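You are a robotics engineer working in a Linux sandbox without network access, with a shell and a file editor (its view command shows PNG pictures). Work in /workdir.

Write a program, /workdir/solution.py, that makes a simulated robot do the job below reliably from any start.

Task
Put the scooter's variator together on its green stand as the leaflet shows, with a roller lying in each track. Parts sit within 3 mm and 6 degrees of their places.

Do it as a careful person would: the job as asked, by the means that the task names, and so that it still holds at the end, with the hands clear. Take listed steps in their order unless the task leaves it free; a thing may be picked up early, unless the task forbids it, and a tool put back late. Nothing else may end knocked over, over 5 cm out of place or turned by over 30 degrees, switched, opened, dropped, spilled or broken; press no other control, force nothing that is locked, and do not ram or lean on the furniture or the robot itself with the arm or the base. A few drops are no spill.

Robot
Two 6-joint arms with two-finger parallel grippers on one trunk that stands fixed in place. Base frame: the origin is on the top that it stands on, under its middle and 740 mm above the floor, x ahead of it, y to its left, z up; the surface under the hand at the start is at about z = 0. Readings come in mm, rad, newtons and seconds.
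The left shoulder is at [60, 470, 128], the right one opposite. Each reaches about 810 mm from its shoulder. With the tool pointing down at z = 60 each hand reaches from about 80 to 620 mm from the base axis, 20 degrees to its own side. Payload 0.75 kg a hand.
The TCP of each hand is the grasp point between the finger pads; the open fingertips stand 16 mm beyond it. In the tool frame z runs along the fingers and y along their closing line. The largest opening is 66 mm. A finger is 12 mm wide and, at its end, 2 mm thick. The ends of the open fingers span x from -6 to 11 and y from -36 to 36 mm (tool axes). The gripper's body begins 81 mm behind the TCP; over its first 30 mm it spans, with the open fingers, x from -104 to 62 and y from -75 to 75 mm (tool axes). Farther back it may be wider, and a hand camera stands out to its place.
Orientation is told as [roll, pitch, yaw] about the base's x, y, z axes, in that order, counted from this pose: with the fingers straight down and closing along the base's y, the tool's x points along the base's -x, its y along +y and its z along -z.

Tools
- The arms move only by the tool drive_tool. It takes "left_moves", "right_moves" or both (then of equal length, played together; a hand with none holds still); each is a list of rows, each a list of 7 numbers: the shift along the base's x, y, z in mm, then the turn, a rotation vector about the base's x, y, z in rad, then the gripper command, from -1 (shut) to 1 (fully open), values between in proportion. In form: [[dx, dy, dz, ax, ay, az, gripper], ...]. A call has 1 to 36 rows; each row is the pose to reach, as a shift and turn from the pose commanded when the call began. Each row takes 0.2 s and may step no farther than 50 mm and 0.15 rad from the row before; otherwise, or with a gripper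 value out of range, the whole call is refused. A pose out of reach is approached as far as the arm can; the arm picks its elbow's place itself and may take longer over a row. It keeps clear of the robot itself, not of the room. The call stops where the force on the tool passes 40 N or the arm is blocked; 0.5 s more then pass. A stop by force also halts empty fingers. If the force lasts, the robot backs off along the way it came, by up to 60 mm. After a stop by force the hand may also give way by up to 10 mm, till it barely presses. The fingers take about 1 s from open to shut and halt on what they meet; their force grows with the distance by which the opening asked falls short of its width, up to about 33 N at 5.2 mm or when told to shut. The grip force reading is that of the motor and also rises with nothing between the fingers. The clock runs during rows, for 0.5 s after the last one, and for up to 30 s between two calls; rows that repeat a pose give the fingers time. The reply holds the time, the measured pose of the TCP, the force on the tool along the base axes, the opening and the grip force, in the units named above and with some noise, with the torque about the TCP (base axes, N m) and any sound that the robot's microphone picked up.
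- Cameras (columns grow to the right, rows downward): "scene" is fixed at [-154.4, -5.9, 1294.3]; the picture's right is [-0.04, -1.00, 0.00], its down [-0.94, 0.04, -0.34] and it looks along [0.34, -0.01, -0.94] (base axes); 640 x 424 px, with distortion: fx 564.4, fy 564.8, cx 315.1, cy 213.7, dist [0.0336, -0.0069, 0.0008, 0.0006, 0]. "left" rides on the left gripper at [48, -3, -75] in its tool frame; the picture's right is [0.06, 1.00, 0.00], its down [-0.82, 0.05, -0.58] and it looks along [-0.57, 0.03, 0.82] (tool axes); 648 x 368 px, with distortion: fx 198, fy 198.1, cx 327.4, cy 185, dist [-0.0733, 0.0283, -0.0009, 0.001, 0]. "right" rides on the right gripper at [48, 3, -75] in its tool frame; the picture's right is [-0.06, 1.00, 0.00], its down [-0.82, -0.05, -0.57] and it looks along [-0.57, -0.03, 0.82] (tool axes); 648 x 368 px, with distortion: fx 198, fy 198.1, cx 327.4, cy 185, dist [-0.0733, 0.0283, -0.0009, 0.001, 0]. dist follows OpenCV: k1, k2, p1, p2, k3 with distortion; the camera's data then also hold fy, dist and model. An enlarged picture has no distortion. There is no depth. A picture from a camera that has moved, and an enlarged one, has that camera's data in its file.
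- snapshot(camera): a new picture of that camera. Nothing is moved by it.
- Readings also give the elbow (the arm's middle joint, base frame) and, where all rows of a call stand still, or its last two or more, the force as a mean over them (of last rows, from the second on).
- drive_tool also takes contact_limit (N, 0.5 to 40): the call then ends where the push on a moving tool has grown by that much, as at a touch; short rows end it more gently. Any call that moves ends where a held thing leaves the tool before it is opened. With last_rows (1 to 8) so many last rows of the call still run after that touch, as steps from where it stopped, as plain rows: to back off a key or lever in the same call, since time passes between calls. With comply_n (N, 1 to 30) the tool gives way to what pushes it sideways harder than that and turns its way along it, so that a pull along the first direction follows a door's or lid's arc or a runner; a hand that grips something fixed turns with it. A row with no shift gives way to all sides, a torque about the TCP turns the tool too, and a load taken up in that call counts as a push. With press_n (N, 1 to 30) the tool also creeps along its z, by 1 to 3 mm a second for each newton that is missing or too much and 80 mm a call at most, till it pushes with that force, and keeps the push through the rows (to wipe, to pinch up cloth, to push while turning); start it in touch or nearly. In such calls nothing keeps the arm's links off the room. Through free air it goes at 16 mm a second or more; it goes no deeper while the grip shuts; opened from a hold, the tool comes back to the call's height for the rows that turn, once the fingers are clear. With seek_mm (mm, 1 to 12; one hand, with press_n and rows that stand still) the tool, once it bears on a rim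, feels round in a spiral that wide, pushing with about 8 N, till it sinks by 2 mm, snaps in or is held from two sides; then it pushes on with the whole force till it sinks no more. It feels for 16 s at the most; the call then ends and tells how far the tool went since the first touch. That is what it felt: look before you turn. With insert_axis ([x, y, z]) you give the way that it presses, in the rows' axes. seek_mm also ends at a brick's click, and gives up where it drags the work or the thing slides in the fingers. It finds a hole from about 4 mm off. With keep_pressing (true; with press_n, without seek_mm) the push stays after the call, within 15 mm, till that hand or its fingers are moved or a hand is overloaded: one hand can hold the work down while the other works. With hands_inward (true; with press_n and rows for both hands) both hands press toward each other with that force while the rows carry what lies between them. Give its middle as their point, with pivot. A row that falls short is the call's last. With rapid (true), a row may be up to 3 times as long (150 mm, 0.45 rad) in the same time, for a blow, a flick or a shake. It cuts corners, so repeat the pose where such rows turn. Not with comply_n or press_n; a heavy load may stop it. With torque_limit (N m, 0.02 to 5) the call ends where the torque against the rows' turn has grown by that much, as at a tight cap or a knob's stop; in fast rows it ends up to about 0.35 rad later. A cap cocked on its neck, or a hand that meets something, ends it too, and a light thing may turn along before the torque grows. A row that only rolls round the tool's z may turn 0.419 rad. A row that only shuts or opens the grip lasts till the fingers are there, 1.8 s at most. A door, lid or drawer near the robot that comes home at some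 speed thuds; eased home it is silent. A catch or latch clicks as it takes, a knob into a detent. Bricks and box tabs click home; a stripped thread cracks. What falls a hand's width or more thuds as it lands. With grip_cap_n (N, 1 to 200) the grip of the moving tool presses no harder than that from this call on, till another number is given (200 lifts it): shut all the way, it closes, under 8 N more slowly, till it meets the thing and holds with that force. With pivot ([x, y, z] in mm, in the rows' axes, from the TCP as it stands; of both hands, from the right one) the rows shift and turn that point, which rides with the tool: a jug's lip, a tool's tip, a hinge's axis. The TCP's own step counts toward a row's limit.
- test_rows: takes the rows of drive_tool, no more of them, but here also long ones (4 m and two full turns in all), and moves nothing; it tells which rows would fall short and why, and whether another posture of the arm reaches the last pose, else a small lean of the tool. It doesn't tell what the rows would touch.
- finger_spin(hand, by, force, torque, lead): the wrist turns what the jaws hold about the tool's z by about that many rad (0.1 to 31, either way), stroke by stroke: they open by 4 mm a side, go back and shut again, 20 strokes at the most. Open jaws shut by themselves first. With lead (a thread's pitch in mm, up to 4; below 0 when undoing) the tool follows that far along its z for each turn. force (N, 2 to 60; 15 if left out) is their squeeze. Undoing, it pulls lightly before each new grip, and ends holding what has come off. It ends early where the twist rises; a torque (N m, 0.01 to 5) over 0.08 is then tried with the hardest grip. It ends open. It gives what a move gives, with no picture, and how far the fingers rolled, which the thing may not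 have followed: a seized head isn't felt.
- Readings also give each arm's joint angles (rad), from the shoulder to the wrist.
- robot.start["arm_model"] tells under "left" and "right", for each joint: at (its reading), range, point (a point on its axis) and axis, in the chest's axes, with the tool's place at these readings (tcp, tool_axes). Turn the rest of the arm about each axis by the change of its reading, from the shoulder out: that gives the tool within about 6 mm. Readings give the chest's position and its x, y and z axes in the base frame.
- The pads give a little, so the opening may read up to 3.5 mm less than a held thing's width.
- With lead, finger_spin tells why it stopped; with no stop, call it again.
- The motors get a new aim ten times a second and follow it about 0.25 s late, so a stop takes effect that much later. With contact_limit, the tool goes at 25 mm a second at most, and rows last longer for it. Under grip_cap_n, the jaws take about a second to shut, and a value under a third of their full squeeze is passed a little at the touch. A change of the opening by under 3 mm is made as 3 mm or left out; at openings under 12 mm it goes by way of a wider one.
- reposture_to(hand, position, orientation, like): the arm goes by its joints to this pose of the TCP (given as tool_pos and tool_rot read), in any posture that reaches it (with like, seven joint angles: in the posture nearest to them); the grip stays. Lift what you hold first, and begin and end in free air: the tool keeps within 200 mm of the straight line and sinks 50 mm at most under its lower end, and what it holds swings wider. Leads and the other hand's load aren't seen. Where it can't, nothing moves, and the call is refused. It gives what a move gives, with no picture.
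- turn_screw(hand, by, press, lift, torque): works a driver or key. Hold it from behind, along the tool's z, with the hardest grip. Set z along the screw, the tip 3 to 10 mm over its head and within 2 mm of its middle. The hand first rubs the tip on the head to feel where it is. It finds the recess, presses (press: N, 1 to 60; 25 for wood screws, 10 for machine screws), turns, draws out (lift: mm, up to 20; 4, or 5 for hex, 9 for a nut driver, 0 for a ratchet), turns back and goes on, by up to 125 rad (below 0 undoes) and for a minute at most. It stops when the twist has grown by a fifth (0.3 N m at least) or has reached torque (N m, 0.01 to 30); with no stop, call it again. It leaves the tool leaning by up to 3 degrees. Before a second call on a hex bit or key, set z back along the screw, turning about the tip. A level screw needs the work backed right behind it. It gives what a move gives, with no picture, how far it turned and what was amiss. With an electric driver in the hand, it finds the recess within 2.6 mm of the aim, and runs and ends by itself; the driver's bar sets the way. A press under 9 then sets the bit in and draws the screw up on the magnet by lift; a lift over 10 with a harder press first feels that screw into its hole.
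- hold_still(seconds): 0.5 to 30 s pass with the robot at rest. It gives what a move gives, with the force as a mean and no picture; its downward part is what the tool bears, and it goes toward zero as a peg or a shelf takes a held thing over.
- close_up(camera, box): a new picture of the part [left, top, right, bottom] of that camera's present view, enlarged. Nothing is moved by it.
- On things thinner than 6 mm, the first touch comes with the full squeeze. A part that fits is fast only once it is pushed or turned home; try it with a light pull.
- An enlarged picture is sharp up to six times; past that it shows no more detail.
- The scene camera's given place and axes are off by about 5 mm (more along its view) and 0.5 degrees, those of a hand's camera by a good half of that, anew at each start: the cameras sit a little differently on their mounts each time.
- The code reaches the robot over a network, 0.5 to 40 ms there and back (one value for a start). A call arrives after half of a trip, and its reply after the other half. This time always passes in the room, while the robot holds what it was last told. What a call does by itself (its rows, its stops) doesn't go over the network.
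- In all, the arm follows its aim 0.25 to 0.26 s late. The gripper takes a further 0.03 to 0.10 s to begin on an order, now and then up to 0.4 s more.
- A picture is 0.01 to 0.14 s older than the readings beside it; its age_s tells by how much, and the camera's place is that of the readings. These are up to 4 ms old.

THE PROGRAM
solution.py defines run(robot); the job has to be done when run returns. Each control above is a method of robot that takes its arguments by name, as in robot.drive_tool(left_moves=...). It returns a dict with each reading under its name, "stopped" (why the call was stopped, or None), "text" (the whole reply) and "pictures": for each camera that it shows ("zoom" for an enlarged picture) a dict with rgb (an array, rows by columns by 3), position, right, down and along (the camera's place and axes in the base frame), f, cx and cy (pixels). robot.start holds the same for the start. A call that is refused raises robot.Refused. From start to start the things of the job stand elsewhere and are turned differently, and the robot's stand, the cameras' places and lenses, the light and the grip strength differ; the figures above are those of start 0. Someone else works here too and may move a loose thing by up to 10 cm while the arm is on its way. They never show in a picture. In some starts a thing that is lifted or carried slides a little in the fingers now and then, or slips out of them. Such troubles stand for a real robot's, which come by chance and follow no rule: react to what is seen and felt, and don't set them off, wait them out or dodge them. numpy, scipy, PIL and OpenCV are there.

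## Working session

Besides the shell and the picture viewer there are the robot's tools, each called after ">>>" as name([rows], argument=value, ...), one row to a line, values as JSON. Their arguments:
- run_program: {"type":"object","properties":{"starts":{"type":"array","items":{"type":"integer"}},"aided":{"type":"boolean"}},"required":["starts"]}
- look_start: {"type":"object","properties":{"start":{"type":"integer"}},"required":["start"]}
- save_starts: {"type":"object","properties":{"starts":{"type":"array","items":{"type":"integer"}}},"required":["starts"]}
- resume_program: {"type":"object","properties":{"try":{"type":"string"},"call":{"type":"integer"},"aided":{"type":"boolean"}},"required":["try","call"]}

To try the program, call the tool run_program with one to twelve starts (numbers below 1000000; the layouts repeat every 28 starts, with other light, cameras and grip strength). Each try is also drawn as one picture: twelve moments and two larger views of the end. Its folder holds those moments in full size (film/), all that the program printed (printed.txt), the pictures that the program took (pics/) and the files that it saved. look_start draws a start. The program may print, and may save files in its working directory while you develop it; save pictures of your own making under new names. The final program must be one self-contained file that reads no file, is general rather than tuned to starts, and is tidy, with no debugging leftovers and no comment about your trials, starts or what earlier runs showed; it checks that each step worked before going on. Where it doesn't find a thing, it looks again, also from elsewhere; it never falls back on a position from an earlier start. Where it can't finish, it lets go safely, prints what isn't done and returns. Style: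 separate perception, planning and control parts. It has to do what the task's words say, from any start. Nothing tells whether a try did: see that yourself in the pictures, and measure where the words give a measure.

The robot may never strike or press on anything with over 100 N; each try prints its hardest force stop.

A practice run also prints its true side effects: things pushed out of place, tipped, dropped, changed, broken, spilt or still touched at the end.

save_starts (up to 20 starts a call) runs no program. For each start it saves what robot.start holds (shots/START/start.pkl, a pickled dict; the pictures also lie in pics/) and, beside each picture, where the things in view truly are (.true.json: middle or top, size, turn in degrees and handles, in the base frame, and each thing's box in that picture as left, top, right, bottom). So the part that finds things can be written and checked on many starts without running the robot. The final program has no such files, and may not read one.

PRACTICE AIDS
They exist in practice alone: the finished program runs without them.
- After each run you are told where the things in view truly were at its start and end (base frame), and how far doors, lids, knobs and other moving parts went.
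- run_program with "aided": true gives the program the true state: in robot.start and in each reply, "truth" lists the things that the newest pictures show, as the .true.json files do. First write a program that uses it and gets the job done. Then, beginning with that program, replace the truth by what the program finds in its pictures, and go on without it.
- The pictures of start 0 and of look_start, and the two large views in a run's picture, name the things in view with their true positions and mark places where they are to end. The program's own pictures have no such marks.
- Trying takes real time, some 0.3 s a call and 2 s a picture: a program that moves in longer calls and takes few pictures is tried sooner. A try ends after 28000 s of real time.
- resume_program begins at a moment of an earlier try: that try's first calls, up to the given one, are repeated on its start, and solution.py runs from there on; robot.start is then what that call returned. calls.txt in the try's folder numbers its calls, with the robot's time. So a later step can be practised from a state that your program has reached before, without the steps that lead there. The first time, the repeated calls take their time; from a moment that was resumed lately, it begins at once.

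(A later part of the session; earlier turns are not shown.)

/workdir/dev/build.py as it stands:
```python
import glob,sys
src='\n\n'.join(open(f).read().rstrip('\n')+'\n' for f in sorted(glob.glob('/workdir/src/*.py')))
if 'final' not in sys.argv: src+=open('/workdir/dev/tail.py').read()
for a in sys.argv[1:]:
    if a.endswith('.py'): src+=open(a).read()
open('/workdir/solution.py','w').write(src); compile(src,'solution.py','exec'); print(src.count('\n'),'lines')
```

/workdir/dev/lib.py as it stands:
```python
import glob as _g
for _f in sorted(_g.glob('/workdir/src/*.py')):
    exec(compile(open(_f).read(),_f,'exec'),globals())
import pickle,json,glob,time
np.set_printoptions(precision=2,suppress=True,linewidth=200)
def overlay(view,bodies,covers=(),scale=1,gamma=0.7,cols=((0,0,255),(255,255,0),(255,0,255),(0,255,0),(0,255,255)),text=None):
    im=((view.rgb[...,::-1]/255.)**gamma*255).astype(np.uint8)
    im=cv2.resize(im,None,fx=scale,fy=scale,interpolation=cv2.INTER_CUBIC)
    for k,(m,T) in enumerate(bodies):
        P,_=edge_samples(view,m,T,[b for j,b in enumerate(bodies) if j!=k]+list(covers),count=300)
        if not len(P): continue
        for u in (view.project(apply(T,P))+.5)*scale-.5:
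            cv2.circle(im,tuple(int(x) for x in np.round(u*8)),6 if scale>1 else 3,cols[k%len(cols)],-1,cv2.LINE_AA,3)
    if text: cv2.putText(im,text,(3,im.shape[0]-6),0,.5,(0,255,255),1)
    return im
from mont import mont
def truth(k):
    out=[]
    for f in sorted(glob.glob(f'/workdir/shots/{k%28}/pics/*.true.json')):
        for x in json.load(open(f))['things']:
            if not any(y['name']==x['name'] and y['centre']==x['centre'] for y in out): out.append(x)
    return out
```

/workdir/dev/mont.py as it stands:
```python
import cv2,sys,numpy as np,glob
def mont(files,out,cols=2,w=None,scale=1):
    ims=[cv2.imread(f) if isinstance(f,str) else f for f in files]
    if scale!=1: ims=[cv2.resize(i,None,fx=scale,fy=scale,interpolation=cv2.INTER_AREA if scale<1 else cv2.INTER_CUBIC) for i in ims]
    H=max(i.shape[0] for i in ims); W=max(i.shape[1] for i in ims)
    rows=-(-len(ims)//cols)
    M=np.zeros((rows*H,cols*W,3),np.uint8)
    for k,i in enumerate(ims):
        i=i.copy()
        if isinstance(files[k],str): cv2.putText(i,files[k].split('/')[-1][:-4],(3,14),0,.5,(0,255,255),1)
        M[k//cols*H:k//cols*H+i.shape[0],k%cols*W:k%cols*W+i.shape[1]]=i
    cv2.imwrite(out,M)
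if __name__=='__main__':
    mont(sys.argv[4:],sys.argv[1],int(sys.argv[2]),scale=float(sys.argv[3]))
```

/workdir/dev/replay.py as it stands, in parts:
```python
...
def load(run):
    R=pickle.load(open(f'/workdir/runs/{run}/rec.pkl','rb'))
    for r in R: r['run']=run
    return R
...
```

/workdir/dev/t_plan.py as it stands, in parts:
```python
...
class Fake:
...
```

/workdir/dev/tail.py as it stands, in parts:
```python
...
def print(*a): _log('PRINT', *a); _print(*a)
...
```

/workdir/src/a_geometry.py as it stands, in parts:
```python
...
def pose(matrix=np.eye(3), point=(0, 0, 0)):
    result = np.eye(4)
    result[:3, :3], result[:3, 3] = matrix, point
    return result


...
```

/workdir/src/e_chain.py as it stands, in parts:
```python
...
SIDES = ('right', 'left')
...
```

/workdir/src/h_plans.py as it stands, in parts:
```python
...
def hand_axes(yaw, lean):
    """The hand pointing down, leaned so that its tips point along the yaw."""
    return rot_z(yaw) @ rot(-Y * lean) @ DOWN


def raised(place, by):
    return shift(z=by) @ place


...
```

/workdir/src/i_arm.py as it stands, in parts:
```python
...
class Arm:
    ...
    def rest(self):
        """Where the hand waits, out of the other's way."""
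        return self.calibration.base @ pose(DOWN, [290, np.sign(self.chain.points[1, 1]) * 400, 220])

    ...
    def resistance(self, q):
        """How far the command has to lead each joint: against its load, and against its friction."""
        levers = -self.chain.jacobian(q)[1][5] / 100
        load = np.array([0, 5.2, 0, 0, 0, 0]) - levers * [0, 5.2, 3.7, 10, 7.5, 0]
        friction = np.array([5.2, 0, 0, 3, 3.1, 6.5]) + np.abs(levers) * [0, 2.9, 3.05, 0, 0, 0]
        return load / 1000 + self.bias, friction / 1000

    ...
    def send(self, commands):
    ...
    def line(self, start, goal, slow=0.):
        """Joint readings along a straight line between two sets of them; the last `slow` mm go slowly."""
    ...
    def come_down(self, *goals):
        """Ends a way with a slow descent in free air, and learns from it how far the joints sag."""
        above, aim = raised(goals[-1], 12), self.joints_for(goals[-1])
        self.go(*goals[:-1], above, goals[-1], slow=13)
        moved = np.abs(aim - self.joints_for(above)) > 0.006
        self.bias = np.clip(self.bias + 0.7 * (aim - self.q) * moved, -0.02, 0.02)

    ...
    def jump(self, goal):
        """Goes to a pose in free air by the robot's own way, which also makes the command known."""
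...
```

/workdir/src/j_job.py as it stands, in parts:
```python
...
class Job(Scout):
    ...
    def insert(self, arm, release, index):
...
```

>>> run_program(starts=[3,4,0,5])

```text
start 3: the program ran to its end; ended at 535 s after 357 calls; force stops 0; side effects: none; picture: runs/015_start3/film.png
truly, at the start (base frame, mm): pulley boss middle [149.0, -111.0, 19.0], turned -71.0 degrees; roller weight middle [282.0, -313.0, 18.0], turned 131.0 degrees; roller weight middle [190.0, -1.0, 9.0], turned -121.0 degrees; roller weight middle [284.0, 82.0, 18.0], turned -153.0 degrees; roller weight middle [226.0, -121.0, 18.0], turned -137.0 degrees; roller weight middle [223.0, -228.0, 18.0], turned 148.0 degrees; roller weight middle [207.0, 85.0, 18.0], turned -60.0 degrees; slide piece middle [440.0, -68.0, 17.0], turned -167.0 degrees; slide piece middle [455.0, 84.0, 17.0], turned 25.0 degrees; slide piece middle [362.0, 99.0, 17.0], turned 42.0 degrees; ramp plate middle [310.0, -395.0, 23.0], turned -90.0 degrees; thrust collar middle [445.0, -103.0, 13.0], turned -6.0 degrees; variator pulley middle [325.0, -180.0, 47.0], turned -90.0 degrees; variator job board middle [340.0, -180.0, 15.0], turned -90.0 degrees; leaflet middle [619.0, -142.0, 133.0], turned -88.0 degrees
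truly, at the end (base frame, mm): roller weight middle [350.0, -180.0, 54.0], turned 180.0 degrees; roller weight middle [300.0, -180.0, 54.0], turned -180.0 degrees; roller weight middle [338.0, -202.0, 54.0], turned -60.0 degrees; roller weight middle [313.0, -158.0, 54.0], turned -60.0 degrees; roller weight middle [337.0, -158.0, 54.0], turned -120.0 degrees; roller weight middle [312.0, -202.0, 54.0], turned -121.0 degrees; slide piece middle [356.0, -162.0, 62.0], turned 30.0 degrees; slide piece middle [325.0, -215.0, 62.0], turned -90.0 degrees; slide piece middle [294.0, -162.0, 62.0], turned 150.0 degrees; ramp plate middle [325.0, -180.0, 69.0], turned -90.0 degrees; thrust collar middle [325.0, -180.0, 78.0], turned -7.0 degrees; variator pulley middle [325.0, -180.0, 47.0], turned -90.0 degrees; variator job board middle [340.0, -180.0, 15.0], turned -90.0 degrees; yellow cloth middle [304.0, -678.0, 20.0], its own corners [[371.0, -580.0, 1.0], [299.0, -641.0, 1.0], [166.0, -679.0, 1.0], [406.0, -753.0, 1.0]], 32% lying open; leaflet middle [619.0, -142.0, 133.0], turned -88.0 degrees

start 4: the program ran to its end; ended at 581 s after 401 calls; force stops 0; side effects: none; picture: runs/015_start4/film.png
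truly, at the start (base frame, mm): pulley boss middle [160.0, -240.0, 19.0], turned 133.0 degrees; roller weight middle [217.0, -319.0, 18.0], turned -115.0 degrees; roller weight middle [158.0, 5.0, 9.0], turned 89.0 degrees; roller weight middle [235.0, 107.0, 18.0], turned -48.0 degrees; roller weight middle [155.0, 51.0, 9.0], turned -112.0 degrees; roller weight middle [110.0, -177.0, 9.0], turned -31.0 degrees; roller weight middle [347.0, 97.0, 18.0], turned -168.0 degrees; slide piece middle [436.0, -140.0, 17.0], turned 82.0 degrees; slide piece middle [458.0, 64.0, 17.0], turned 40.0 degrees; slide piece middle [361.0, 70.0, 17.0], turned -15.0 degrees; ramp plate middle [310.0, -395.0, 23.0], turned -90.0 degrees; thrust collar middle [434.0, -365.0, 13.0], turned -117.0 degrees; variator pulley middle [325.0, -180.0, 47.0], turned -90.0 degrees; variator job board middle [340.0, -180.0, 15.0], turned -90.0 degrees; leaflet middle [605.0, -207.0, 133.0], turned -89.0 degrees
truly, at the end (base frame, mm): pulley boss middle [325.0, -180.0, 44.0], turned 103.0 degrees; roller weight middle [350.0, -180.0, 54.0], turned 180.0 degrees; roller weight middle [314.0, -158.0, 54.0], turned 120.0 degrees; roller weight middle [235.0, 107.0, 18.0], turned -48.0 degrees; roller weight middle [302.0, -179.0, 54.0], turned 180.0 degrees; roller weight middle [338.0, -157.0, 54.0], turned -120.0 degrees; roller weight middle [313.0, -201.0, 54.0], turned -120.0 degrees; slide piece middle [436.0, -140.0, 17.0], turned 82.0 degrees; slide piece middle [458.0, 64.0, 17.0], turned 40.0 degrees; slide piece middle [361.0, 70.0, 17.0], turned -15.0 degrees; ramp plate middle [310.0, -394.0, 23.0], turned -90.0 degrees; thrust collar middle [434.0, -365.0, 13.0], turned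 -117.0 degrees; variator pulley middle [326.0, -179.0, 47.0], turned -90.0 degrees; variator job board middle [340.0, -180.0, 15.0], turned -90.0 degrees; yellow cloth middle [304.0, -677.0, 20.0], its own corners [[372.0, -580.0, 1.0], [300.0, -641.0, 1.0], [166.0, -679.0, 1.0], [406.0, -753.0, 1.0]], 32% lying open; leaflet middle [605.0, -207.0, 133.0], turned -89.0 degrees
Setback: the roller does not go in
Setback: there is no way to take a roller
Setback: the fingers do not get round a roller
Setback: there is no way to take a roller
Setback: there is no way to take a roller
Setback: there is no way to take a roller
Setback: no roller was found
Setback: no roller was found
Not done: a roller could not be seated

start 0: the program ran to its end; ended at 581 s after 385 calls; force stops 0; side effects: none; picture: runs/015_start0/film.png
truly, at the start (base frame, mm): pulley boss middle [300.0, -215.0, 28.0], turned -115.0 degrees; roller weight middle [125.0, -47.0, 9.0], turned -105.0 degrees; roller weight middle [213.0, -59.0, 18.0], turned 28.0 degrees; roller weight middle [228.0, 179.0, 18.0], turned -172.0 degrees; roller weight middle [268.0, 127.0, 18.0], turned 58.0 degrees; roller weight middle [210.0, -126.0, 18.0], turned 79.0 degrees; roller weight middle [331.0, 175.0, 18.0], turned -84.0 degrees; slide piece middle [363.0, 54.0, 17.0], turned -132.0 degrees; slide piece middle [498.0, 144.0, 8.0], turned 158.0 degrees; slide piece middle [460.0, 137.0, 17.0], turned -14.0 degrees; ramp plate middle [310.0, -295.0, 23.0], turned -90.0 degrees; thrust collar middle [453.0, -13.0, 13.0], turned -127.0 degrees; variator pulley middle [325.0, -80.0, 47.0], turned -90.0 degrees; variator job board middle [340.0, -80.0, 15.0], turned -90.0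 degrees; leaflet middle [619.0, -114.0, 133.0], turned -92.0 degrees
truly, at the end (base frame, mm): pulley boss middle [325.0, -80.0, 44.0], turned -118.0 degrees; roller weight middle [337.0, -59.0, 54.0], turned -120.0 degrees; roller weight middle [313.0, -59.0, 54.0], turned 120.0 degrees; roller weight middle [313.0, -100.0, 54.0], turned 60.0 degrees; roller weight middle [300.0, -80.0, 54.0], turned 0.0 degrees; roller weight middle [350.0, -80.0, 54.0], turned 0.0 degrees; roller weight middle [337.0, -102.0, 54.0], turned -60.0 degrees; slide piece middle [355.0, -62.0, 62.0], turned 30.0 degrees; slide piece middle [325.0, -115.0, 62.0], turned -90.0 degrees; slide piece middle [294.0, -62.0, 62.0], turned 149.0 degrees; ramp plate middle [326.0, -79.0, 69.0], turned -89.0 degrees; thrust collar middle [325.0, -80.0, 78.0], turned -102.0 degrees; yellow cloth middle [304.0, -577.0, 20.0], its own corners [[372.0, -480.0, 1.0], [299.0, -541.0, 1.0], [166.0, -579.0, 1.0], [406.0, -653.0, 1.0]], 32% lying open; variator pulley middle [325.0, -80.0, 47.0], turned -90.0 degrees; variator job board middle [340.0, -80.0, 15.0], turned -90.0 degrees
Setback: a roller is not where it was

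start 5: the program ran to its end; ended at 629 s after 409 calls; force stops 0; side effects: vario collar is still touched; picture: runs/015_start5/film.png
truly, at the start (base frame, mm): pulley boss middle [207.0, -38.0, 28.0], turned -35.0 degrees; roller weight middle [207.0, -202.0, 18.0], turned 140.0 degrees; roller weight middle [253.0, 37.0, 18.0], turned 136.0 degrees; roller weight middle [355.0, 130.0, 18.0], turned 115.0 degrees; roller weight middle [155.0, -92.0, 9.0], turned -153.0 degrees; roller weight middle [164.0, 17.0, 9.0], turned -146.0 degrees; roller weight middle [173.0, 138.0, 7.0], turned -103.0 degrees; slide piece middle [429.0, -212.0, 17.0], turned 47.0 degrees; slide piece middle [405.0, 96.0, 17.0], turned -104.0 degrees; slide piece middle [358.0, 32.0, 17.0], turned 1.0 degrees; ramp plate middle [310.0, -345.0, 23.0], turned -90.0 degrees; thrust collar middle [420.0, -294.0, 13.0], turned 96.0 degrees; variator pulley middle [325.0, -130.0, 47.0], turned -90.0 degrees; variator job board middle [340.0, -130.0, 15.0], turned -90.0 degrees; leaflet middle [621.0, -134.0, 133.0], turned -87.0 degrees
truly, at the end (base frame, mm): pulley boss middle [325.0, -130.0, 44.0], turned -37.0 degrees; roller weight middle [350.0, -129.0, 54.0], turned 0.0 degrees; roller weight middle [301.0, -129.0, 54.0], turned 0.0 degrees; roller weight middle [337.0, -150.0, 54.0], turned 119.0 degrees; roller weight middle [313.0, -108.0, 54.0], turned -60.0 degrees; roller weight middle [313.0, -151.0, 54.0], turned -118.0 degrees; slide piece middle [356.0, -113.0, 62.0], turned 30.0 degrees; slide piece middle [325.0, -165.0, 62.0], turned -90.0 degrees; slide piece middle [295.0, -112.0, 62.0], turned 150.0 degrees; ramp plate middle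 [326.0, -129.0, 69.0], turned -90.0 degrees; thrust collar middle [287.0, -403.0, 220.0], turned 60.0 degrees; yellow cloth middle [304.0, -627.0, 20.0], its own corners [[372.0, -530.0, 1.0], [299.0, -591.0, 1.0], [166.0, -629.0, 1.0], [406.0, -703.0, 1.0]], 32% lying open; variator pulley middle [325.0, -130.0, 47.0], turned -90.0 degrees; variator job board middle [340.0, -130.0, 15.0], turned -90.0 degrees; leaflet middle [621.0, -134.0, 133.0], turned -87.0 degrees
Setback: there is no way to take a roller
Setback: a slide is not where it was
Setback: the collar does not go in
Not done: there is no place to set the collar down
```

```bash
cd /workdir && cat > dev/lg.sh <<'E'
#!/bin/bash
# lg.sh RUN [from to] : compact log
f=/workdir/runs/$1/log.txt
awk -v a=${2:-0} -v b=${3:-99999} '$1+0>=a && $1+0<=b' $f | sed 's/  */ /g' | grep -v "${X:-^$}" | cut -c1-${W:-130}
E
chmod +x dev/lg.sh; grep -n "PRINT\|WIGGLE\|STOP\|SOUND\|leaflet" runs/015_start*/log.txt | sed 's/  */ /g; s/runs.//; s/.log.txt:[0-9]*:/ /' | cut -c1-130
```

```text
015_start0  12 10 leaflet (array([198., -34.]), np.float64(-1.6000000000000012))
015_start0 137 170 WIGGLE (0.2,0.4,5.6) z 64.9 F (-3,-6,0)
015_start0 174 227 PRINT Setback: a roller is not where it was
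015_start0 215 294 WIGGLE (1.3,-0.8,4.9) z 67.5 F (-4,-5,1)
015_start0 221 303 WIGGLE (0.4,-0.1,4.5) z 67.0 F (-3,-3,0)
015_start0 330 504 WIGGLE (0.6,-0.2,1.6) z 62.7 F (-2,-2,-0)
015_start3  12 10 leaflet (array([201., 2.]), np.float64(3.199999999999998))
015_start3 207 279 WIGGLE (0.9,-0.3,4.4) z 80.1 F (-1,-2,3)
015_start3 214 292 WIGGLE (0.5,-0.2,4.2) z 79.8 F (-2,-2,4)
015_start3 223 308 WIGGLE (0.3,-0.6,3.9) z 79.5 F (-2,-2,2)
015_start4  12 10 leaflet (array([183., -28.]), np.float64(0.0))
015_start4 130 168 WIGGLE (0.9,0.0,6.4) z 65.8 F (0,0,10)
015_start4 136 178 WIGGLE (0.4,0.0,5.4) z 64.7 F (-1,0,4)
015_start4 145 194 WIGGLE (1.0,-0.0,6.6) z 65.9 F (-1,-0,8)
015_start4 154 209 WIGGLE (0.1,0.6,5.3) z 64.6 F (-2,0,4)
015_start4 155 211 PRINT Setback: the roller does not go in
015_start4 201 284 PRINT Setback: there is no way to take a roller
015_start4 217 316 PRINT Setback: the fingers do not get round a roller
015_start4 241 352 PRINT Setback: there is no way to take a roller
015_start4 251 374 PRINT Setback: there is no way to take a roller
015_start4 261 395 PRINT Setback: there is no way to take a roller
015_start4 332 491 PRINT Setback: no roller was found
015_start4 400 579 PRINT Setback: no roller was found
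015_start4 400 579 PRINT Not done: a roller could not be seated
015_start5  12 10 leaflet (array([201., -13.]), np.float64(3.199999999999998))
015_start5 127 164 WIGGLE (0.1,0.0,2.1) z 61.4 F (-2,-2,-0)
015_start5 151 199 WIGGLE (0.6,0.4,2.1) z 61.4 F (2,0,0)
015_start5 202 283 PRINT Setback: there is no way to take a roller
015_start5 308 464 PRINT Setback: a slide is not where it was
015_start5 377 567 WIGGLE (1.0,1.9,1.4) z 83.7 F (1,2,0)
015_start5 379 572 WIGGLE (1.1,1.7,5.4) z 82.6 F (-2,-2,1)
015_start5 388 589 WIGGLE (1.7,1.7,3.8) z 86.0 F (-3,-2,1)
015_start5 397 605 WIGGLE (0.3,1.3,4.2) z 86.6 F (-1,-1,2)
015_start5 406 622 WIGGLE (0.5,0.6,3.9) z 86.2 F (0,2,-0)
015_start5 407 624 PRINT Setback: the collar does not go in
015_start5 408 625 PRINT Not done: there is no place to set the collar down
```

View /workdir/runs/015_start0/film.png

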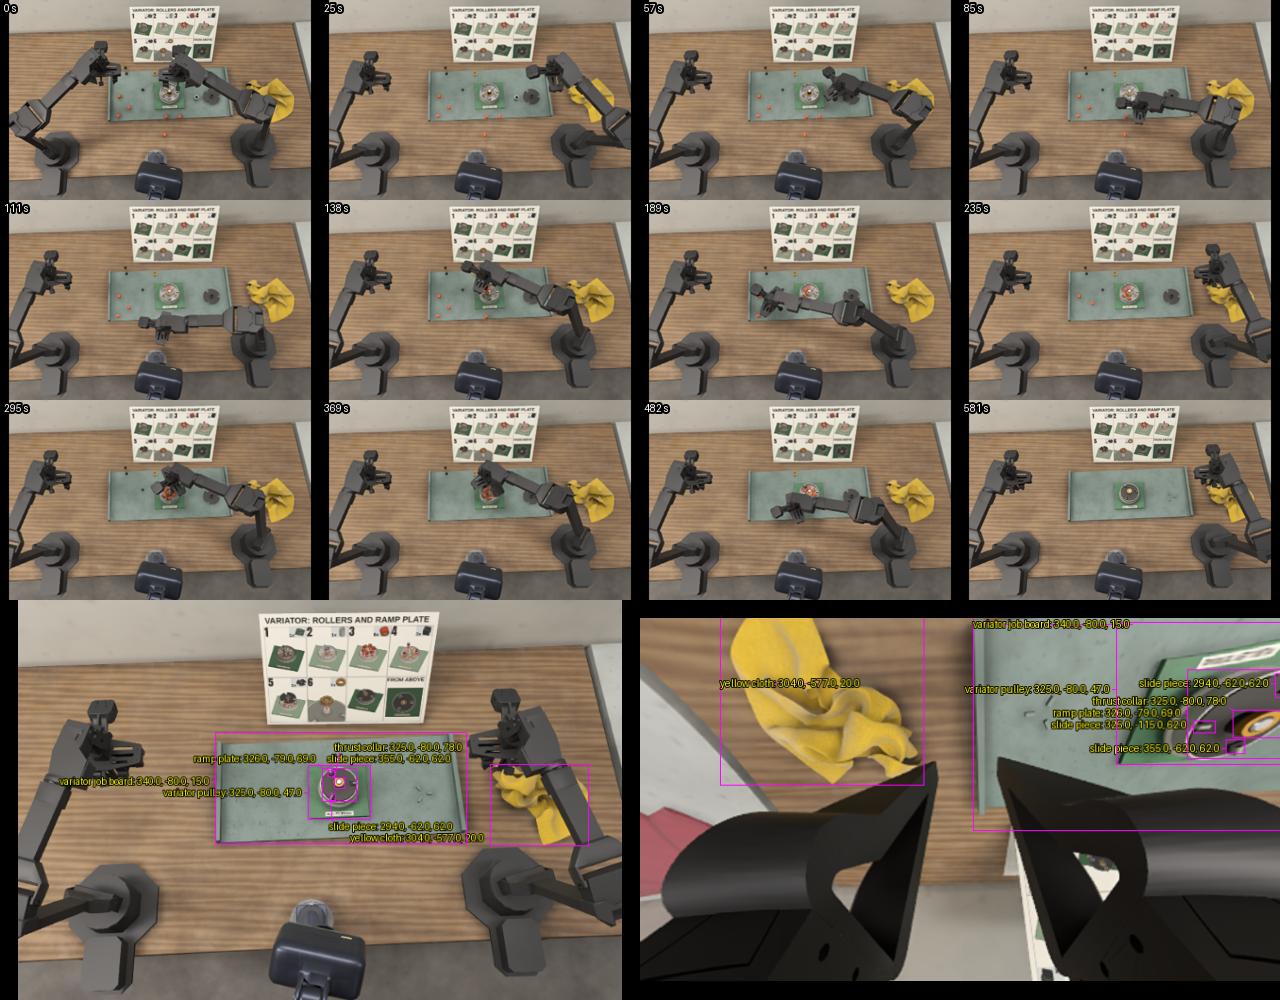

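```bash
cd /workdir && dev/lg.sh 015_start4 112 160; echo; dev/lg.sh 015_start3 196 238; echo; dev/lg.sh 015_start5 355 409
```

```text
112 135 seat roller True (0.9,0.5,-0.3) (0.2,-0.2,0.6) best 0.93 n 381
113 135 PLAN roller right lean 0 open 25 cost 0.06 tips (-167,184,11) spot False way 1
114 139 down (-1.7,0.6,-0.1) bias (0,-2,1,0,1,-1)
115 139 hov roller (-167,184,8) -> (-164.6,186.2,10.5) z(1.0,-0.0,0.0) yaw 76 fit 0.95 378 col 1.00
116 139 PLAN roller right lean 0 open 25 cost 0.01 tips (-165,186,14) spot False way 1
117 142 down (-0.3,-1.9,0.1) bias (0,-0,-1,0,-2,-1)
118 144 align (0.5,0.7,0.3) (0.4,-0.2,0.1)
119 147 lower (0.2,-1.6,0.2) z 13.7 F (-2,-6,-2)
121 151 grip 0.0 -> 12.8
123 156 down (1.1,-0.4,-0.7) bias (0,-1,-2,0,0,2)
124 156 held roller d(0.3,0.1,0.9) turn(-0.8,2.5,-0.2) w 12.8 best 0.91
125 156 pulley (0.7,0.4,0.2) 0.0 0.83 484
128 162 align (0.1,-0.3,2.2) (0.2,0.1,0.3)
129 164 lower (1.1,0.8,7.1) z 66.4 F (-2,-0,11)
130 168 WIGGLE (0.9,0.0,6.4) z 65.8 F (0,0,10)
132 170 held roller d(-0.0,0.0,-0.1) turn(-0.0,1.1,0.0) w 12.8 best 0.95
133 170 pulley (0.9,0.5,0.3) -0.0 0.85 492
134 172 align (-0.1,0.3,3.4) (0.5,0.0,0.0)
135 174 lower (1.0,1.7,7.6) z 66.9 F (-0,-0,7)
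136 178 WIGGLE (0.4,0.0,5.4) z 64.7 F (-1,0,4)
138 179 held roller d(-0.0,-0.0,0.0) turn(0.1,1.0,0.0) w 12.8 best 0.94
139 179 pulley (0.8,0.9,0.3) -0.0 0.84 490
143 187 align (0.5,0.9,5.2) (0.5,-0.0,0.0)
144 189 lower (0.7,1.3,6.9) z 66.2 F (-0,1,10)
145 194 WIGGLE (1.0,-0.0,6.6) z 65.9 F (-1,-0,8)
147 195 held roller d(0.0,0.0,-0.0) turn(-0.0,-0.9,-0.0) w 12.8 best 0.94
148 195 pulley (1.3,1.0,0.2) 0.0 0.85 480
152 203 align (-0.6,0.4,4.7) (0.3,0.3,0.2)
153 205 lower (0.3,1.1,6.7) z 66.0 F (-0,2,9)
154 209 WIGGLE (0.1,0.6,5.3) z 64.6 F (-2,0,4)
155 211 PRINT Setback: the roller does not go in
157 217 down (1.2,0.4,0.8) bias (0,-2,2,0,-1,0)
158 219 lower (0.6,0.0,0.5) z 22.6 F (-0,-0,-1)
159 220 grip 21.0 -> 20.9

196 255 grip 0.0 -> 10.0
199 265 down (-0.1,-0.4,0.8) bias (0,-0,-2,0,0,0)
200 265 held slide d(0.3,-0.0,-0.5) turn(0.0,0.4,0.2) w 10.0 best 0.69
201 265 pulley (-0.6,-0.7,0.5) -0.4 0.73 282
205 273 align (-0.6,0.2,5.6) (0.2,-0.2,-0.0)
206 275 lower (-0.0,1.3,4.4) z 80.2 F (1,1,7)
207 279 WIGGLE (0.9,-0.3,4.4) z 80.1 F (-1,-2,3)
209 281 held slide d(-0.0,0.0,-0.0) turn(-0.0,-0.1,-0.0) w 10.0 best 0.71
210 281 pulley (-0.5,-0.4,0.4) -0.5 0.68 267
211 284 down (0.2,0.6,-0.8) bias (0,-1,-3,0,3,-2)
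212 286 align (0.3,0.0,-0.6) (-0.1,-0.2,0.1)
213 288 lower (0.2,0.0,4.2) z 79.8 F (1,1,4)
214 292 WIGGLE (0.5,-0.2,4.2) z 79.8 F (-2,-2,4)
216 293 held slide d(0.0,0.0,-0.0) turn(-0.1,0.0,0.0) w 10.0 best 0.69
217 293 pulley (-0.1,-0.1,0.4) -0.3 0.72 269
218 296 down (0.1,0.8,-0.0) bias (0,-2,-1,1,2,-2)
221 302 align (-1.1,-0.1,1.0) (-0.2,0.4,0.3)
222 304 lower (-0.2,0.2,4.2) z 79.9 F (-1,1,2)
223 308 WIGGLE (0.3,-0.6,3.9) z 79.5 F (-2,-2,2)
225 309 held slide d(-0.0,-0.0,0.0) turn(0.1,-0.1,0.1) w 10.0 best 0.71
226 309 pulley (-0.2,-0.4,0.6) -0.4 0.69 280
230 318 align (1.0,-0.9,5.7) (-0.0,-0.3,-0.0)
231 320 lower (-0.2,-0.2,0.5) z 76.4 F (0,1,-1)
232 322 lower (-0.1,-0.2,0.9) z 63.1 F (-2,-1,-1)
233 323 grip 14.6 -> 14.1
235 324 pulley (-0.2,-0.3,0.3) -0.4 0.72 347
236 324 seat slide True (0.1,0.3,-0.3) (0.3,0.6,0.2) best 0.67 n 604
238 334 PLAN slide left lean -10 open 22 cost 0.47 tips (38,279,15) spot (-166,164,0) way 1

355 532 grip 27.9 -> 28.3
357 534 pulley (-0.2,0.5,0.5) -0.1 0.57 537
358 534 seat plate True (0.2,0.2,0.2) (-0.2,-0.1,0.2) best 0.74 n 906
359 534 PLAN collar right lean 0 open 36 cost 0.06 tips (95,-163,12) spot False way 1
360 538 down (0.6,-2.1,1.8) bias (0,3,-6,-1,2,-0)
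361 538 hov collar (95,-163,13) -> (95.7,-162.5,14.2) z(-0.0,-0.0,1.0) yaw 8 fit 0.84 1071 col 0.92
362 538 PLAN collar right lean 0 open 36 cost 0.01 tips (96,-163,13) spot False way 1
363 540 down (1.5,-1.3,-0.4) bias (0,2,-4,-1,2,-0)
364 542 align (0.0,-0.2,-0.2) (0.2,0.4,-0.0)
365 545 lower (1.5,0.6,0.3) z 13.5 F (3,2,-0)
367 548 grip 0.0 -> 23.8
369 552 down (-2.0,0.3,-0.7) bias (0,-1,-3,0,-2,1)
370 552 held collar d(0.4,-0.0,0.6) turn(0.8,-0.1,-2.0) w 23.8 best 0.87
371 552 pulley (-0.5,-0.2,0.5) -0.1 0.81 307
373 557 down (0.4,-0.5,0.3) bias (0,1,-4,0,-1,-1)
375 561 align (0.7,1.7,0.7) (0.6,-0.2,-0.1)
376 562 lower (2.2,3.3,2.2) z 84.4 F (2,2,0)
377 567 WIGGLE (1.0,1.9,1.4) z 83.7 F (1,2,0)
378 568 lower (1.0,1.7,5.4) z 82.6 F (-2,-2,4)
379 572 WIGGLE (1.1,1.7,5.4) z 82.6 F (-2,-2,1)
381 574 held collar d(0.4,0.1,-0.4) turn(-0.8,19.5,0.3) w 23.8 best 0.90
382 574 pulley (-0.2,0.5,0.6) -0.2 0.83 300
383 577 down (-0.4,0.1,1.5) bias (0,4,-5,-1,0,-1)
386 583 align (-0.1,0.5,2.8) (0.1,-0.3,0.1)
387 585 lower (1.4,1.7,3.8) z 86.0 F (-2,-0,0)
388 589 WIGGLE (1.7,1.7,3.8) z 86.0 F (-3,-2,1)
390 590 held collar d(0.3,0.0,-0.3) turn(0.1,11.3,1.3) w 23.8 best 0.89
391 590 pulley (-0.1,0.4,0.6) -0.1 0.80 301
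392 594 down (-0.6,2.3,0.3) bias (0,2,-2,0,0,-1)
395 600 align (-0.2,0.8,0.3) (-0.4,-0.2,0.1)
396 601 lower (0.2,0.8,4.1) z 86.4 F (-3,-5,-0)
397 605 WIGGLE (0.3,1.3,4.2) z 86.6 F (-1,-1,2)
399 608 held collar d(0.1,0.0,-0.0) turn(-0.7,4.0,-0.9) w 23.8 best 0.89
400 608 pulley (0.1,0.4,0.4) -0.1 0.81 297
401 611 down (1.1,1.3,-0.8) bias (0,-2,-1,-8,12,4)
404 616 align (-0.2,0.5,-1.2) (-0.0,0.2,0.1)
405 618 lower (0.1,0.3,3.4) z 85.7 F (1,1,1)
406 622 WIGGLE (0.5,0.6,3.9) z 86.2 F (0,2,-0)
407 624 PRINT Setback: the collar does not go in
408 625 PRINT Not done: there is no place to set the collar down
409 629 END real 1081
```

```bash
cd /workdir && cat > dev/t_sends.py <<'E'
from lib import *
import sys
from t_plan import Fake
run=sys.argv[1]; k=int(run.split('start')[1]); job=Job(Fake(k%28)); S=pickle.load(open(f'/workdir/runs/{run}/sends.pkl','rb'))
a,b=int(sys.argv[2]),int(sys.argv[3]); last=None
for n,side,c,q,bias in S:
    arm=job.arms[SIDES.index(side)]; arm.bias=np.zeros(6); load,fr=arm.resistance(q)
    if a<=n<=b: print(n,len(c),'dq',((q-last)*1000).round(0),'cmd-q-load',((c[-1]-q-load)*1000).round(0),'prev',((c[-2]-q-load)*1000).round(0) if len(c)>1 else '','fr',(fr*1000).round(0) if n==a else '')
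    last=q
E
export OMP_NUM_THREADS=1; python dev/t_sends.py 015_start4 123 154 | sed 's/\. */ /g;s/  */ /g'; python dev/t_sends.py 015_start5 369 389| sed 's/\. */ /g;s/  */ /g'; python dev/replay.py 015_start4:124,125,133 015_start5:370,371,381 015_start3:200,201,236
```

```text
123 17 dq [ -473 -303 399 2 -84 -1007 ] cmd-q-load [ 1 -2 -2 3 1 -3 ] prev [ 1 10 7 3 -2 -3 ] fr [ 5 12 9 3 3 6 ]
126 7 dq [-0 -1 0 6 -8 -9 ] cmd-q-load [ 0 -0 -2 2 7 3 ] prev [ 0 -0 -2 5 4 -3 ] fr 
127 7 dq [ 0 -0 -0 6 7 6 ] cmd-q-load [-0 -1 -1 -2 2 -2 ] prev [-0 -1 -1 1 5 4 ] fr 
128 7 dq [ 0 0 -2 -5 4 -9 ] cmd-q-load [-0 -2 0 1 -1 5 ] prev [-0 -2 0 -2 2 -1 ] fr 
129 7 dq [ 0 10 11 -1 -27 1 ] cmd-q-load [ 0 8 10 2 -15 2 ] prev [ 0 20 19 2 -18 2 ] fr 
130 18 dq [-0 -2 5 -1 -4 10 ] cmd-q-load [ 1 10 5 3 -11 -8 ] prev [ 1 10 5 3 -11 -8 ] fr 
131 5 dq [ 0 -12 -15 -1 28 -5 ] cmd-q-load [ 1 1 -2 -1 4 4 ] prev [ 6 -11 -11 -4 8 -2 ] fr 
134 7 dq [ 0 -0 -1 5 1 -0 ] cmd-q-load [-0 -1 -1 -1 -1 3 ] prev [-0 -1 -1 2 -4 -4 ] fr 
135 8 dq [ -0 8 17 0 -37 0 ] cmd-q-load [ -1 11 9 -0 -11 1 ] prev [ -1 23 17 -0 -14 1 ] fr 
136 18 dq [-0 3 3 -2 1 5 ] cmd-q-load [ -0 8 5 2 -12 -4 ] prev [ -0 8 5 2 -12 -4 ] fr 
137 5 dq [ 1 -10 -25 -3 40 -3 ] cmd-q-load [ 1 0 3 -1 -1 3 ] prev [ 6 -12 -5 -4 2 -4 ] fr 
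140 7 dq [ 0 0 -1 1 2 5 ] cmd-q-load [-0 -1 -1 3 -0 -4 ] prev [ -0 -1 -1 6 3 -11 ] fr 
141 7 dq [ -0 -1 -1 8 -1 -12 ] cmd-q-load [ 0 -1 -1 -4 2 7 ] prev [ 0 -1 -1 -1 5 0 ] fr 
142 7 dq [ 0 1 -2 -8 6 14 ] cmd-q-load [-0 -2 0 3 -2 -5 ] prev [-0 -2 0 -0 1 1 ] fr 
143 7 dq [-0 -1 -0 4 -4 -9 ] cmd-q-load [ 0 -1 -1 -0 4 2 ] prev [ 0 -1 -1 3 1 -5 ] fr 
144 8 dq [ 0 10 23 0 -40 -1 ] cmd-q-load [ -1 8 10 0 -12 1 ] prev [ -1 20 18 0 -15 1 ] fr 
145 18 dq [-1 -1 2 -4 0 9 ] cmd-q-load [ 0 9 7 4 -13 -8 ] prev [ 0 9 7 4 -13 -8 ] fr 
146 5 dq [ -0 -7 -22 -1 37 -9 ] cmd-q-load [ 1 -2 3 -0 1 4 ] prev [ 4 -14 -5 -3 4 -3 ] fr 
149 7 dq [-1 -0 -1 6 1 5 ] cmd-q-load [ 1 -1 -0 -2 1 -4 ] prev [ 1 -1 -0 1 4 3 ] fr 
150 7 dq [ 0 -1 -0 -3 5 -8 ] cmd-q-load [-0 -1 -1 0 -3 1 ] prev [-0 -1 -1 -3 0 -5 ] fr 
151 7 dq [-0 0 -2 -3 -7 12 ] cmd-q-load [ 0 -2 0 4 3 -9 ] prev [ 0 -2 0 7 -0 -2 ] fr 
152 7 dq [ 0 0 -0 7 7 -13 ] cmd-q-load [-0 -1 -1 -2 1 3 ] prev [-0 -1 -1 1 4 -4 ] fr 
153 8 dq [ -0 13 17 -0 -35 -0 ] cmd-q-load [ -1 8 9 1 -14 -2 ] prev [ -4 20 18 1 -17 -7 ] fr 
154 18 dq [-0 1 4 -0 -4 2 ] cmd-q-load [ -1 7 6 1 -10 -4 ] prev [ -1 7 6 1 -10 -4 ] fr 
369 14 dq [ 464 33 -221 -13 187 84 ] cmd-q-load [-5 -1 -3 3 -4 -2 ] prev [-5 11 6 3 -7 -2 ] fr [ 5 13 9 3 3 6 ]
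372 7 dq [ 0 -1 0 -10 -4 43 ] cmd-q-load [-0 0 -3 0 -1 -2 ] prev [-0 0 -3 -3 -4 4 ] fr 
373 9 dq [-13 0 6 25 -7 -23 ] cmd-q-load [ 1 1 -4 2 -1 1 ] prev [ 1 14 4 2 -4 1 ] fr 
374 7 dq [-0 -0 -1 4 4 -0 ] cmd-q-load [ 0 1 -3 -0 -6 -0 ] prev [ 0 1 -3 3 -9 -7 ] fr 
375 7 dq [ 0 0 -0 2 -12 2 ] cmd-q-load [-0 1 -4 -2 5 -2 ] prev [-0 1 -4 -5 2 5 ] fr 
376 6 dq [ -0 6 21 -0 -42 0 ] cmd-q-load [-1 1 4 -1 6 -3 ] prev [-4 13 13 -1 3 -9 ] fr 
377 18 dq [ 0 -1 5 -0 2 8 ] cmd-q-load [ -1 2 -1 -1 4 -12 ] prev [ -1 2 -1 -1 4 -12 ] fr 
378 5 dq [ -0 -8 16 0 -21 -2 ] cmd-q-load [-1 9 2 -1 -3 -1 ] prev [-4 15 11 -1 -6 -6 ] fr 
379 18 dq [-0 -0 0 -0 0 8 ] cmd-q-load [-0 9 2 -1 -3 -9 ] prev [-0 9 2 -1 -3 -9 ] fr 
380 7 dq [ 9 -0 -44 -20 70 -41 ] cmd-q-load [-1 2 -5 1 1 0 ] prev [ 4 14 -14 -2 4 -6 ] fr 
383 10 dq [ -17 -202 332 49 -468 -11 ] cmd-q-load [-2 6 -6 2 1 -1 ] prev [-2 18 4 4 -2 -7 ] fr 
384 7 dq [-0 -0 -1 -0 -3 2 ] cmd-q-load [ 0 4 -5 -4 3 2 ] prev [ 0 4 -5 -7 -1 8 ] fr 
385 7 dq [-0 -0 -1 -8 3 10 ] cmd-q-load [ 0 4 -4 3 2 -7 ] prev [ 0 4 -4 0 5 -1 ] fr 
386 7 dq [ 1 -0 -2 8 4 -11 ] cmd-q-load [-1 4 -3 -2 -0 1 ] prev [-1 4 -3 1 3 -5 ] fr 
387 7 dq [ -3 13 19 7 -42 -7 ] cmd-q-load [ 2 8 0 -6 1 3 ] prev [-1 21 10 -3 -2 -4 ] fr 
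388 18 dq [ 3 0 -1 -11 -0 14 ] cmd-q-load [ -1 8 1 5 2 -12 ] prev [ -1 8 1 5 2 -12 ] fr 
389 6 dq [ 15 192 -345 -43 509 9 ] cmd-q-load [ 1 3 -9 -1 0 -6 ] prev [ 6 16 -17 -4 3 1 ] fr 
```

View /tmp/a.png

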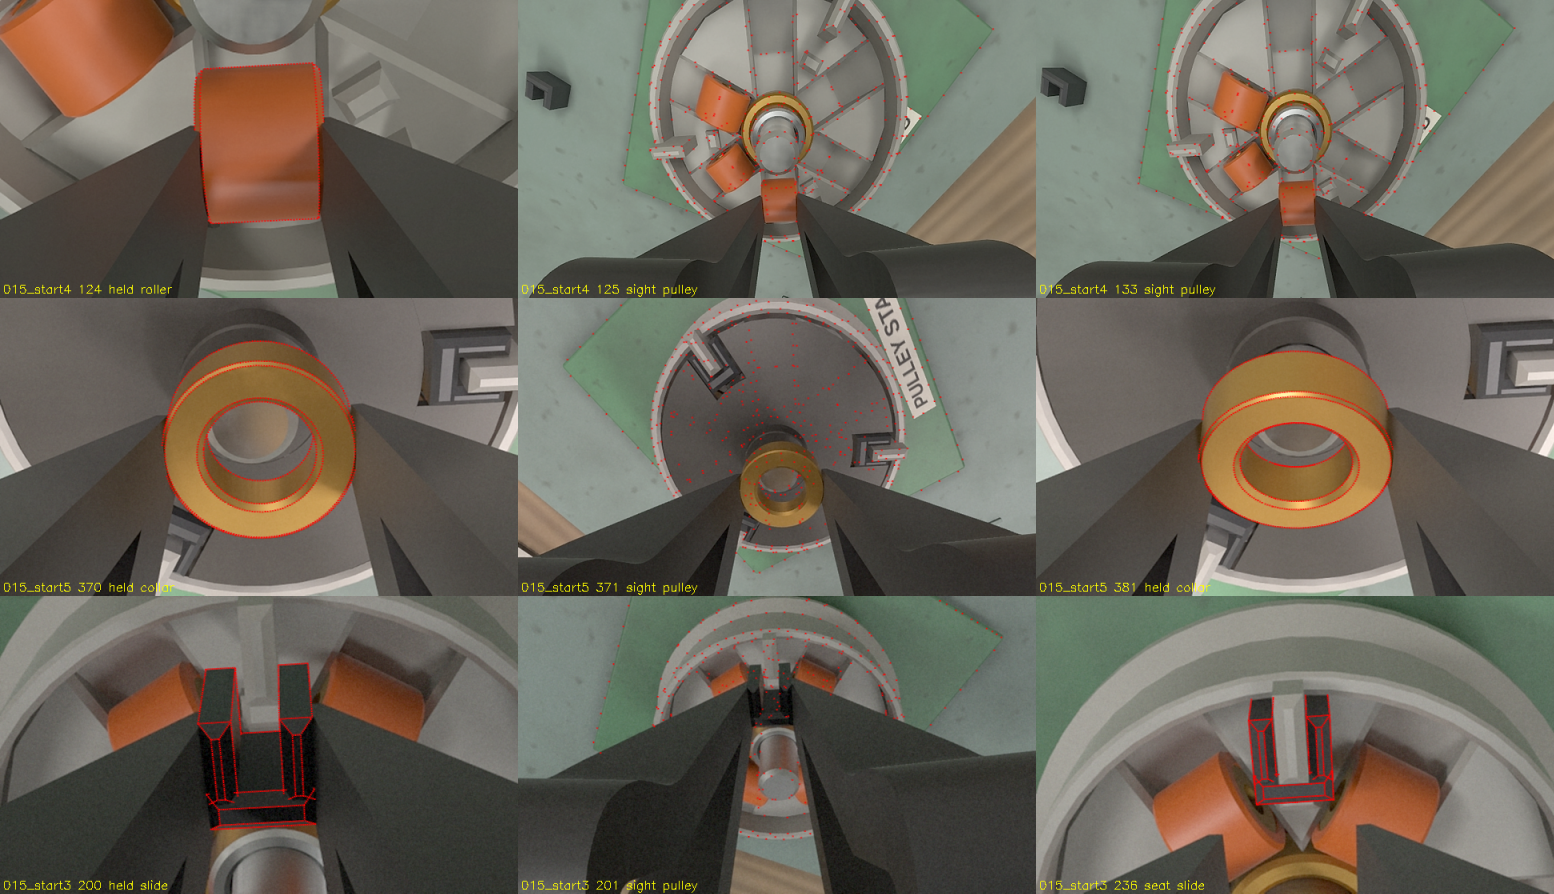

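```bash
cd /workdir && cat > /tmp/t2.py <<'E'
import sys; sys.path.insert(0,'/workdir/dev')
from lib import *
from t_plan import Fake
W,H=400,260; img=np.full((H*4,W*3,3),255,np.uint8)
for ri,run in enumerate(['015_start0','015_start3','015_start4','015_start5']):
    k=int(run.split('start')[1]); job=Job(Fake(k%28)); S=pickle.load(open(f'/workdir/runs/{run}/sends.pkl','rb')); last=None
    for j in range(3):
        cv2.line(img,(j*W,ri*H+H//2),(j*W+W,ri*H+H//2),(200,200,200)); cv2.line(img,(j*W+W//2,ri*H),(j*W+W//2,ri*H+H),(200,200,200)); cv2.rectangle(img,(j*W,ri*H),(j*W+W,ri*H+H),(0,0,0))
    for n,side,c,q,bias in S:
        arm=job.arms[SIDES.index(side)]; arm.bias=np.zeros(6); load,fr=arm.resistance(q)
        if side=='right' and len(c)==7 and np.allclose(c[2],c[5]) and np.allclose(c[0],c[1]):
            way=np.sign(c[2]-c[0]); e=(c[2]-q-load)*1000; dq=(q-last)*1000
            for j in range(3):
                cv2.circle(img,(int(j*W+W/2+dq[3+j]*10),int(ri*H+H/2-e[3+j]*8)),3,(0,0,255) if way[3+j]>0 else (255,0,0),-1)
        if side=='right': last=q
cv2.imwrite('/tmp/a.png',img)
E
OMP_NUM_THREADS=1 python /tmp/t2.py
```

```text
(no output)
```

View /tmp/a.png

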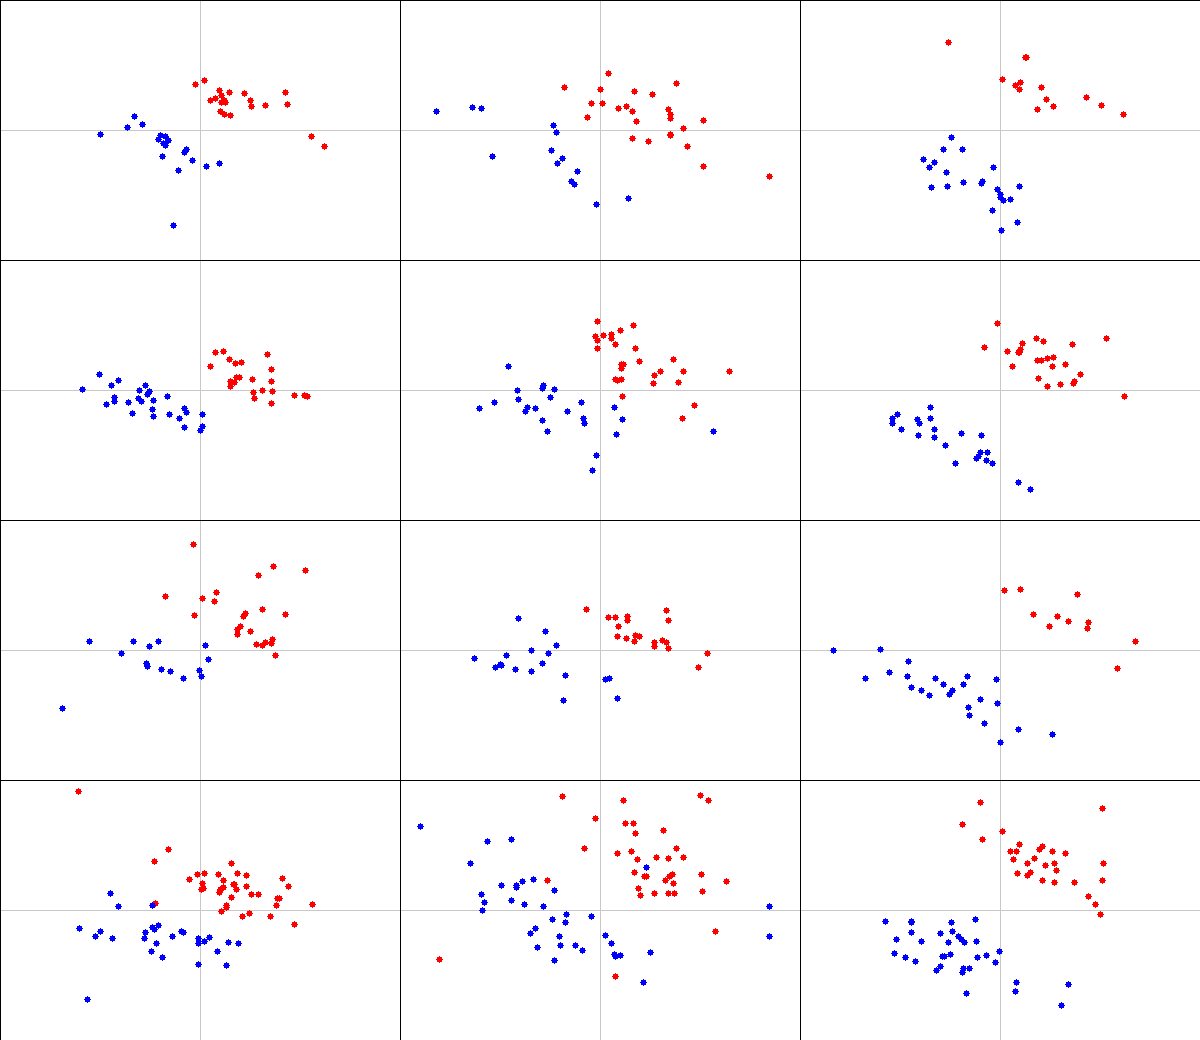

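```bash
cd /workdir && cat > /tmp/exp1.py <<'E'


def run(robot):
    job = Job(robot); arm = job.arms[0]; job.arms[1].jump(job.arms[1].rest())
    goal = pose(hand_axes(1.0, 0), [325, -130, 140]); arm.jump(raised(goal, 30)); arm.come_down(goal)
    out = {}; q0 = arm.q.copy(); load, fr = arm.resistance(q0); W = np.r_[0, 0, 0, 1, 1, 1.]
    def rec(name, c): arm.send(c); out.setdefault(name, []).append((np.array(c[-1]) - load - q0, arm.q - q0))
    for k in range(8):
        rec('repeat', [q0 + load - W * (fr + 0.012)] * 2 + [q0 + load + W * fr] * 4 + [q0 + load])
    for k in range(4):
        rec('still', [q0 + load])
    for k in list(range(0, 26)) + list(range(26, -8, -1)):
        rec('stair', [q0 + load + W * 0.001 * k])
    for k in range(8):
        t = q0 + W * 0.002 * k
        rec('dither', [t + load + W * 0.02 * (1 - i / 10) * (-1) ** i for i in range(11)])
    for k in range(8):
        t = q0 + W * 0.002 * k
        rec('dither2', [t + load + W * 0.014 * (1 - i / 7) * (-1) ** i for i in range(8) for _ in range(2)])
    for k in list(range(0, 20)) + list(range(20, -12, -1)):
        rec('big', [q0 + load + (1 - W) * 0.002 * k])
    _p.dump(out, open('exp.pkl', 'wb'))
E
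python dev/build.py /tmp/exp1.py
```

```text
1769 lines
```

>>> run_program(starts=[5])

```text
start 5: the program ran to its end; ended at 154 s after 143 calls; force stops 0; side effects: none; picture: runs/016_start5/film.png
truly, at the start (base frame, mm): pulley boss middle [207.0, -38.0, 28.0], turned -35.0 degrees; roller weight middle [207.0, -202.0, 18.0], turned 140.0 degrees; roller weight middle [253.0, 37.0, 18.0], turned 136.0 degrees; roller weight middle [355.0, 130.0, 18.0], turned 115.0 degrees; roller weight middle [155.0, -92.0, 9.0], turned -153.0 degrees; roller weight middle [164.0, 17.0, 9.0], turned -146.0 degrees; roller weight middle [173.0, 138.0, 7.0], turned -103.0 degrees; slide piece middle [429.0, -212.0, 17.0], turned 47.0 degrees; slide piece middle [405.0, 96.0, 17.0], turned -104.0 degrees; slide piece middle [358.0, 32.0, 17.0], turned 1.0 degrees; ramp plate middle [310.0, -345.0, 23.0], turned -90.0 degrees; thrust collar middle [420.0, -294.0, 13.0], turned 96.0 degrees; variator pulley middle [325.0, -130.0, 47.0], turned -90.0 degrees; variator job board middle [340.0, -130.0, 15.0], turned -90.0 degrees; leaflet middle [621.0, -134.0, 133.0], turned -87.0 degrees
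truly, at the end (base frame, mm): pulley boss middle [207.0, -38.0, 28.0], turned -35.0 degrees; roller weight middle [207.0, -202.0, 18.0], turned 140.0 degrees; roller weight middle [253.0, 37.0, 18.0], turned 136.0 degrees; roller weight middle [355.0, 130.0, 18.0], turned 115.0 degrees; roller weight middle [155.0, -92.0, 9.0], turned -153.0 degrees; roller weight middle [164.0, 17.0, 9.0], turned -146.0 degrees; roller weight middle [173.0, 138.0, 7.0], turned -103.0 degrees; slide piece middle [429.0, -212.0, 17.0], turned 47.0 degrees; slide piece middle [405.0, 96.0, 17.0], turned -104.0 degrees; slide piece middle [358.0, 32.0, 17.0], turned 1.0 degrees; ramp plate middle [310.0, -345.0, 23.0], turned -90.0 degrees; thrust collar middle [420.0, -294.0, 13.0], turned 96.0 degrees; variator pulley middle [325.0, -130.0, 47.0], turned -90.0 degrees; variator job board middle [340.0, -130.0, 15.0], turned -90.0 degrees; leaflet middle [621.0, -134.0, 133.0], turned -87.0 degrees
```

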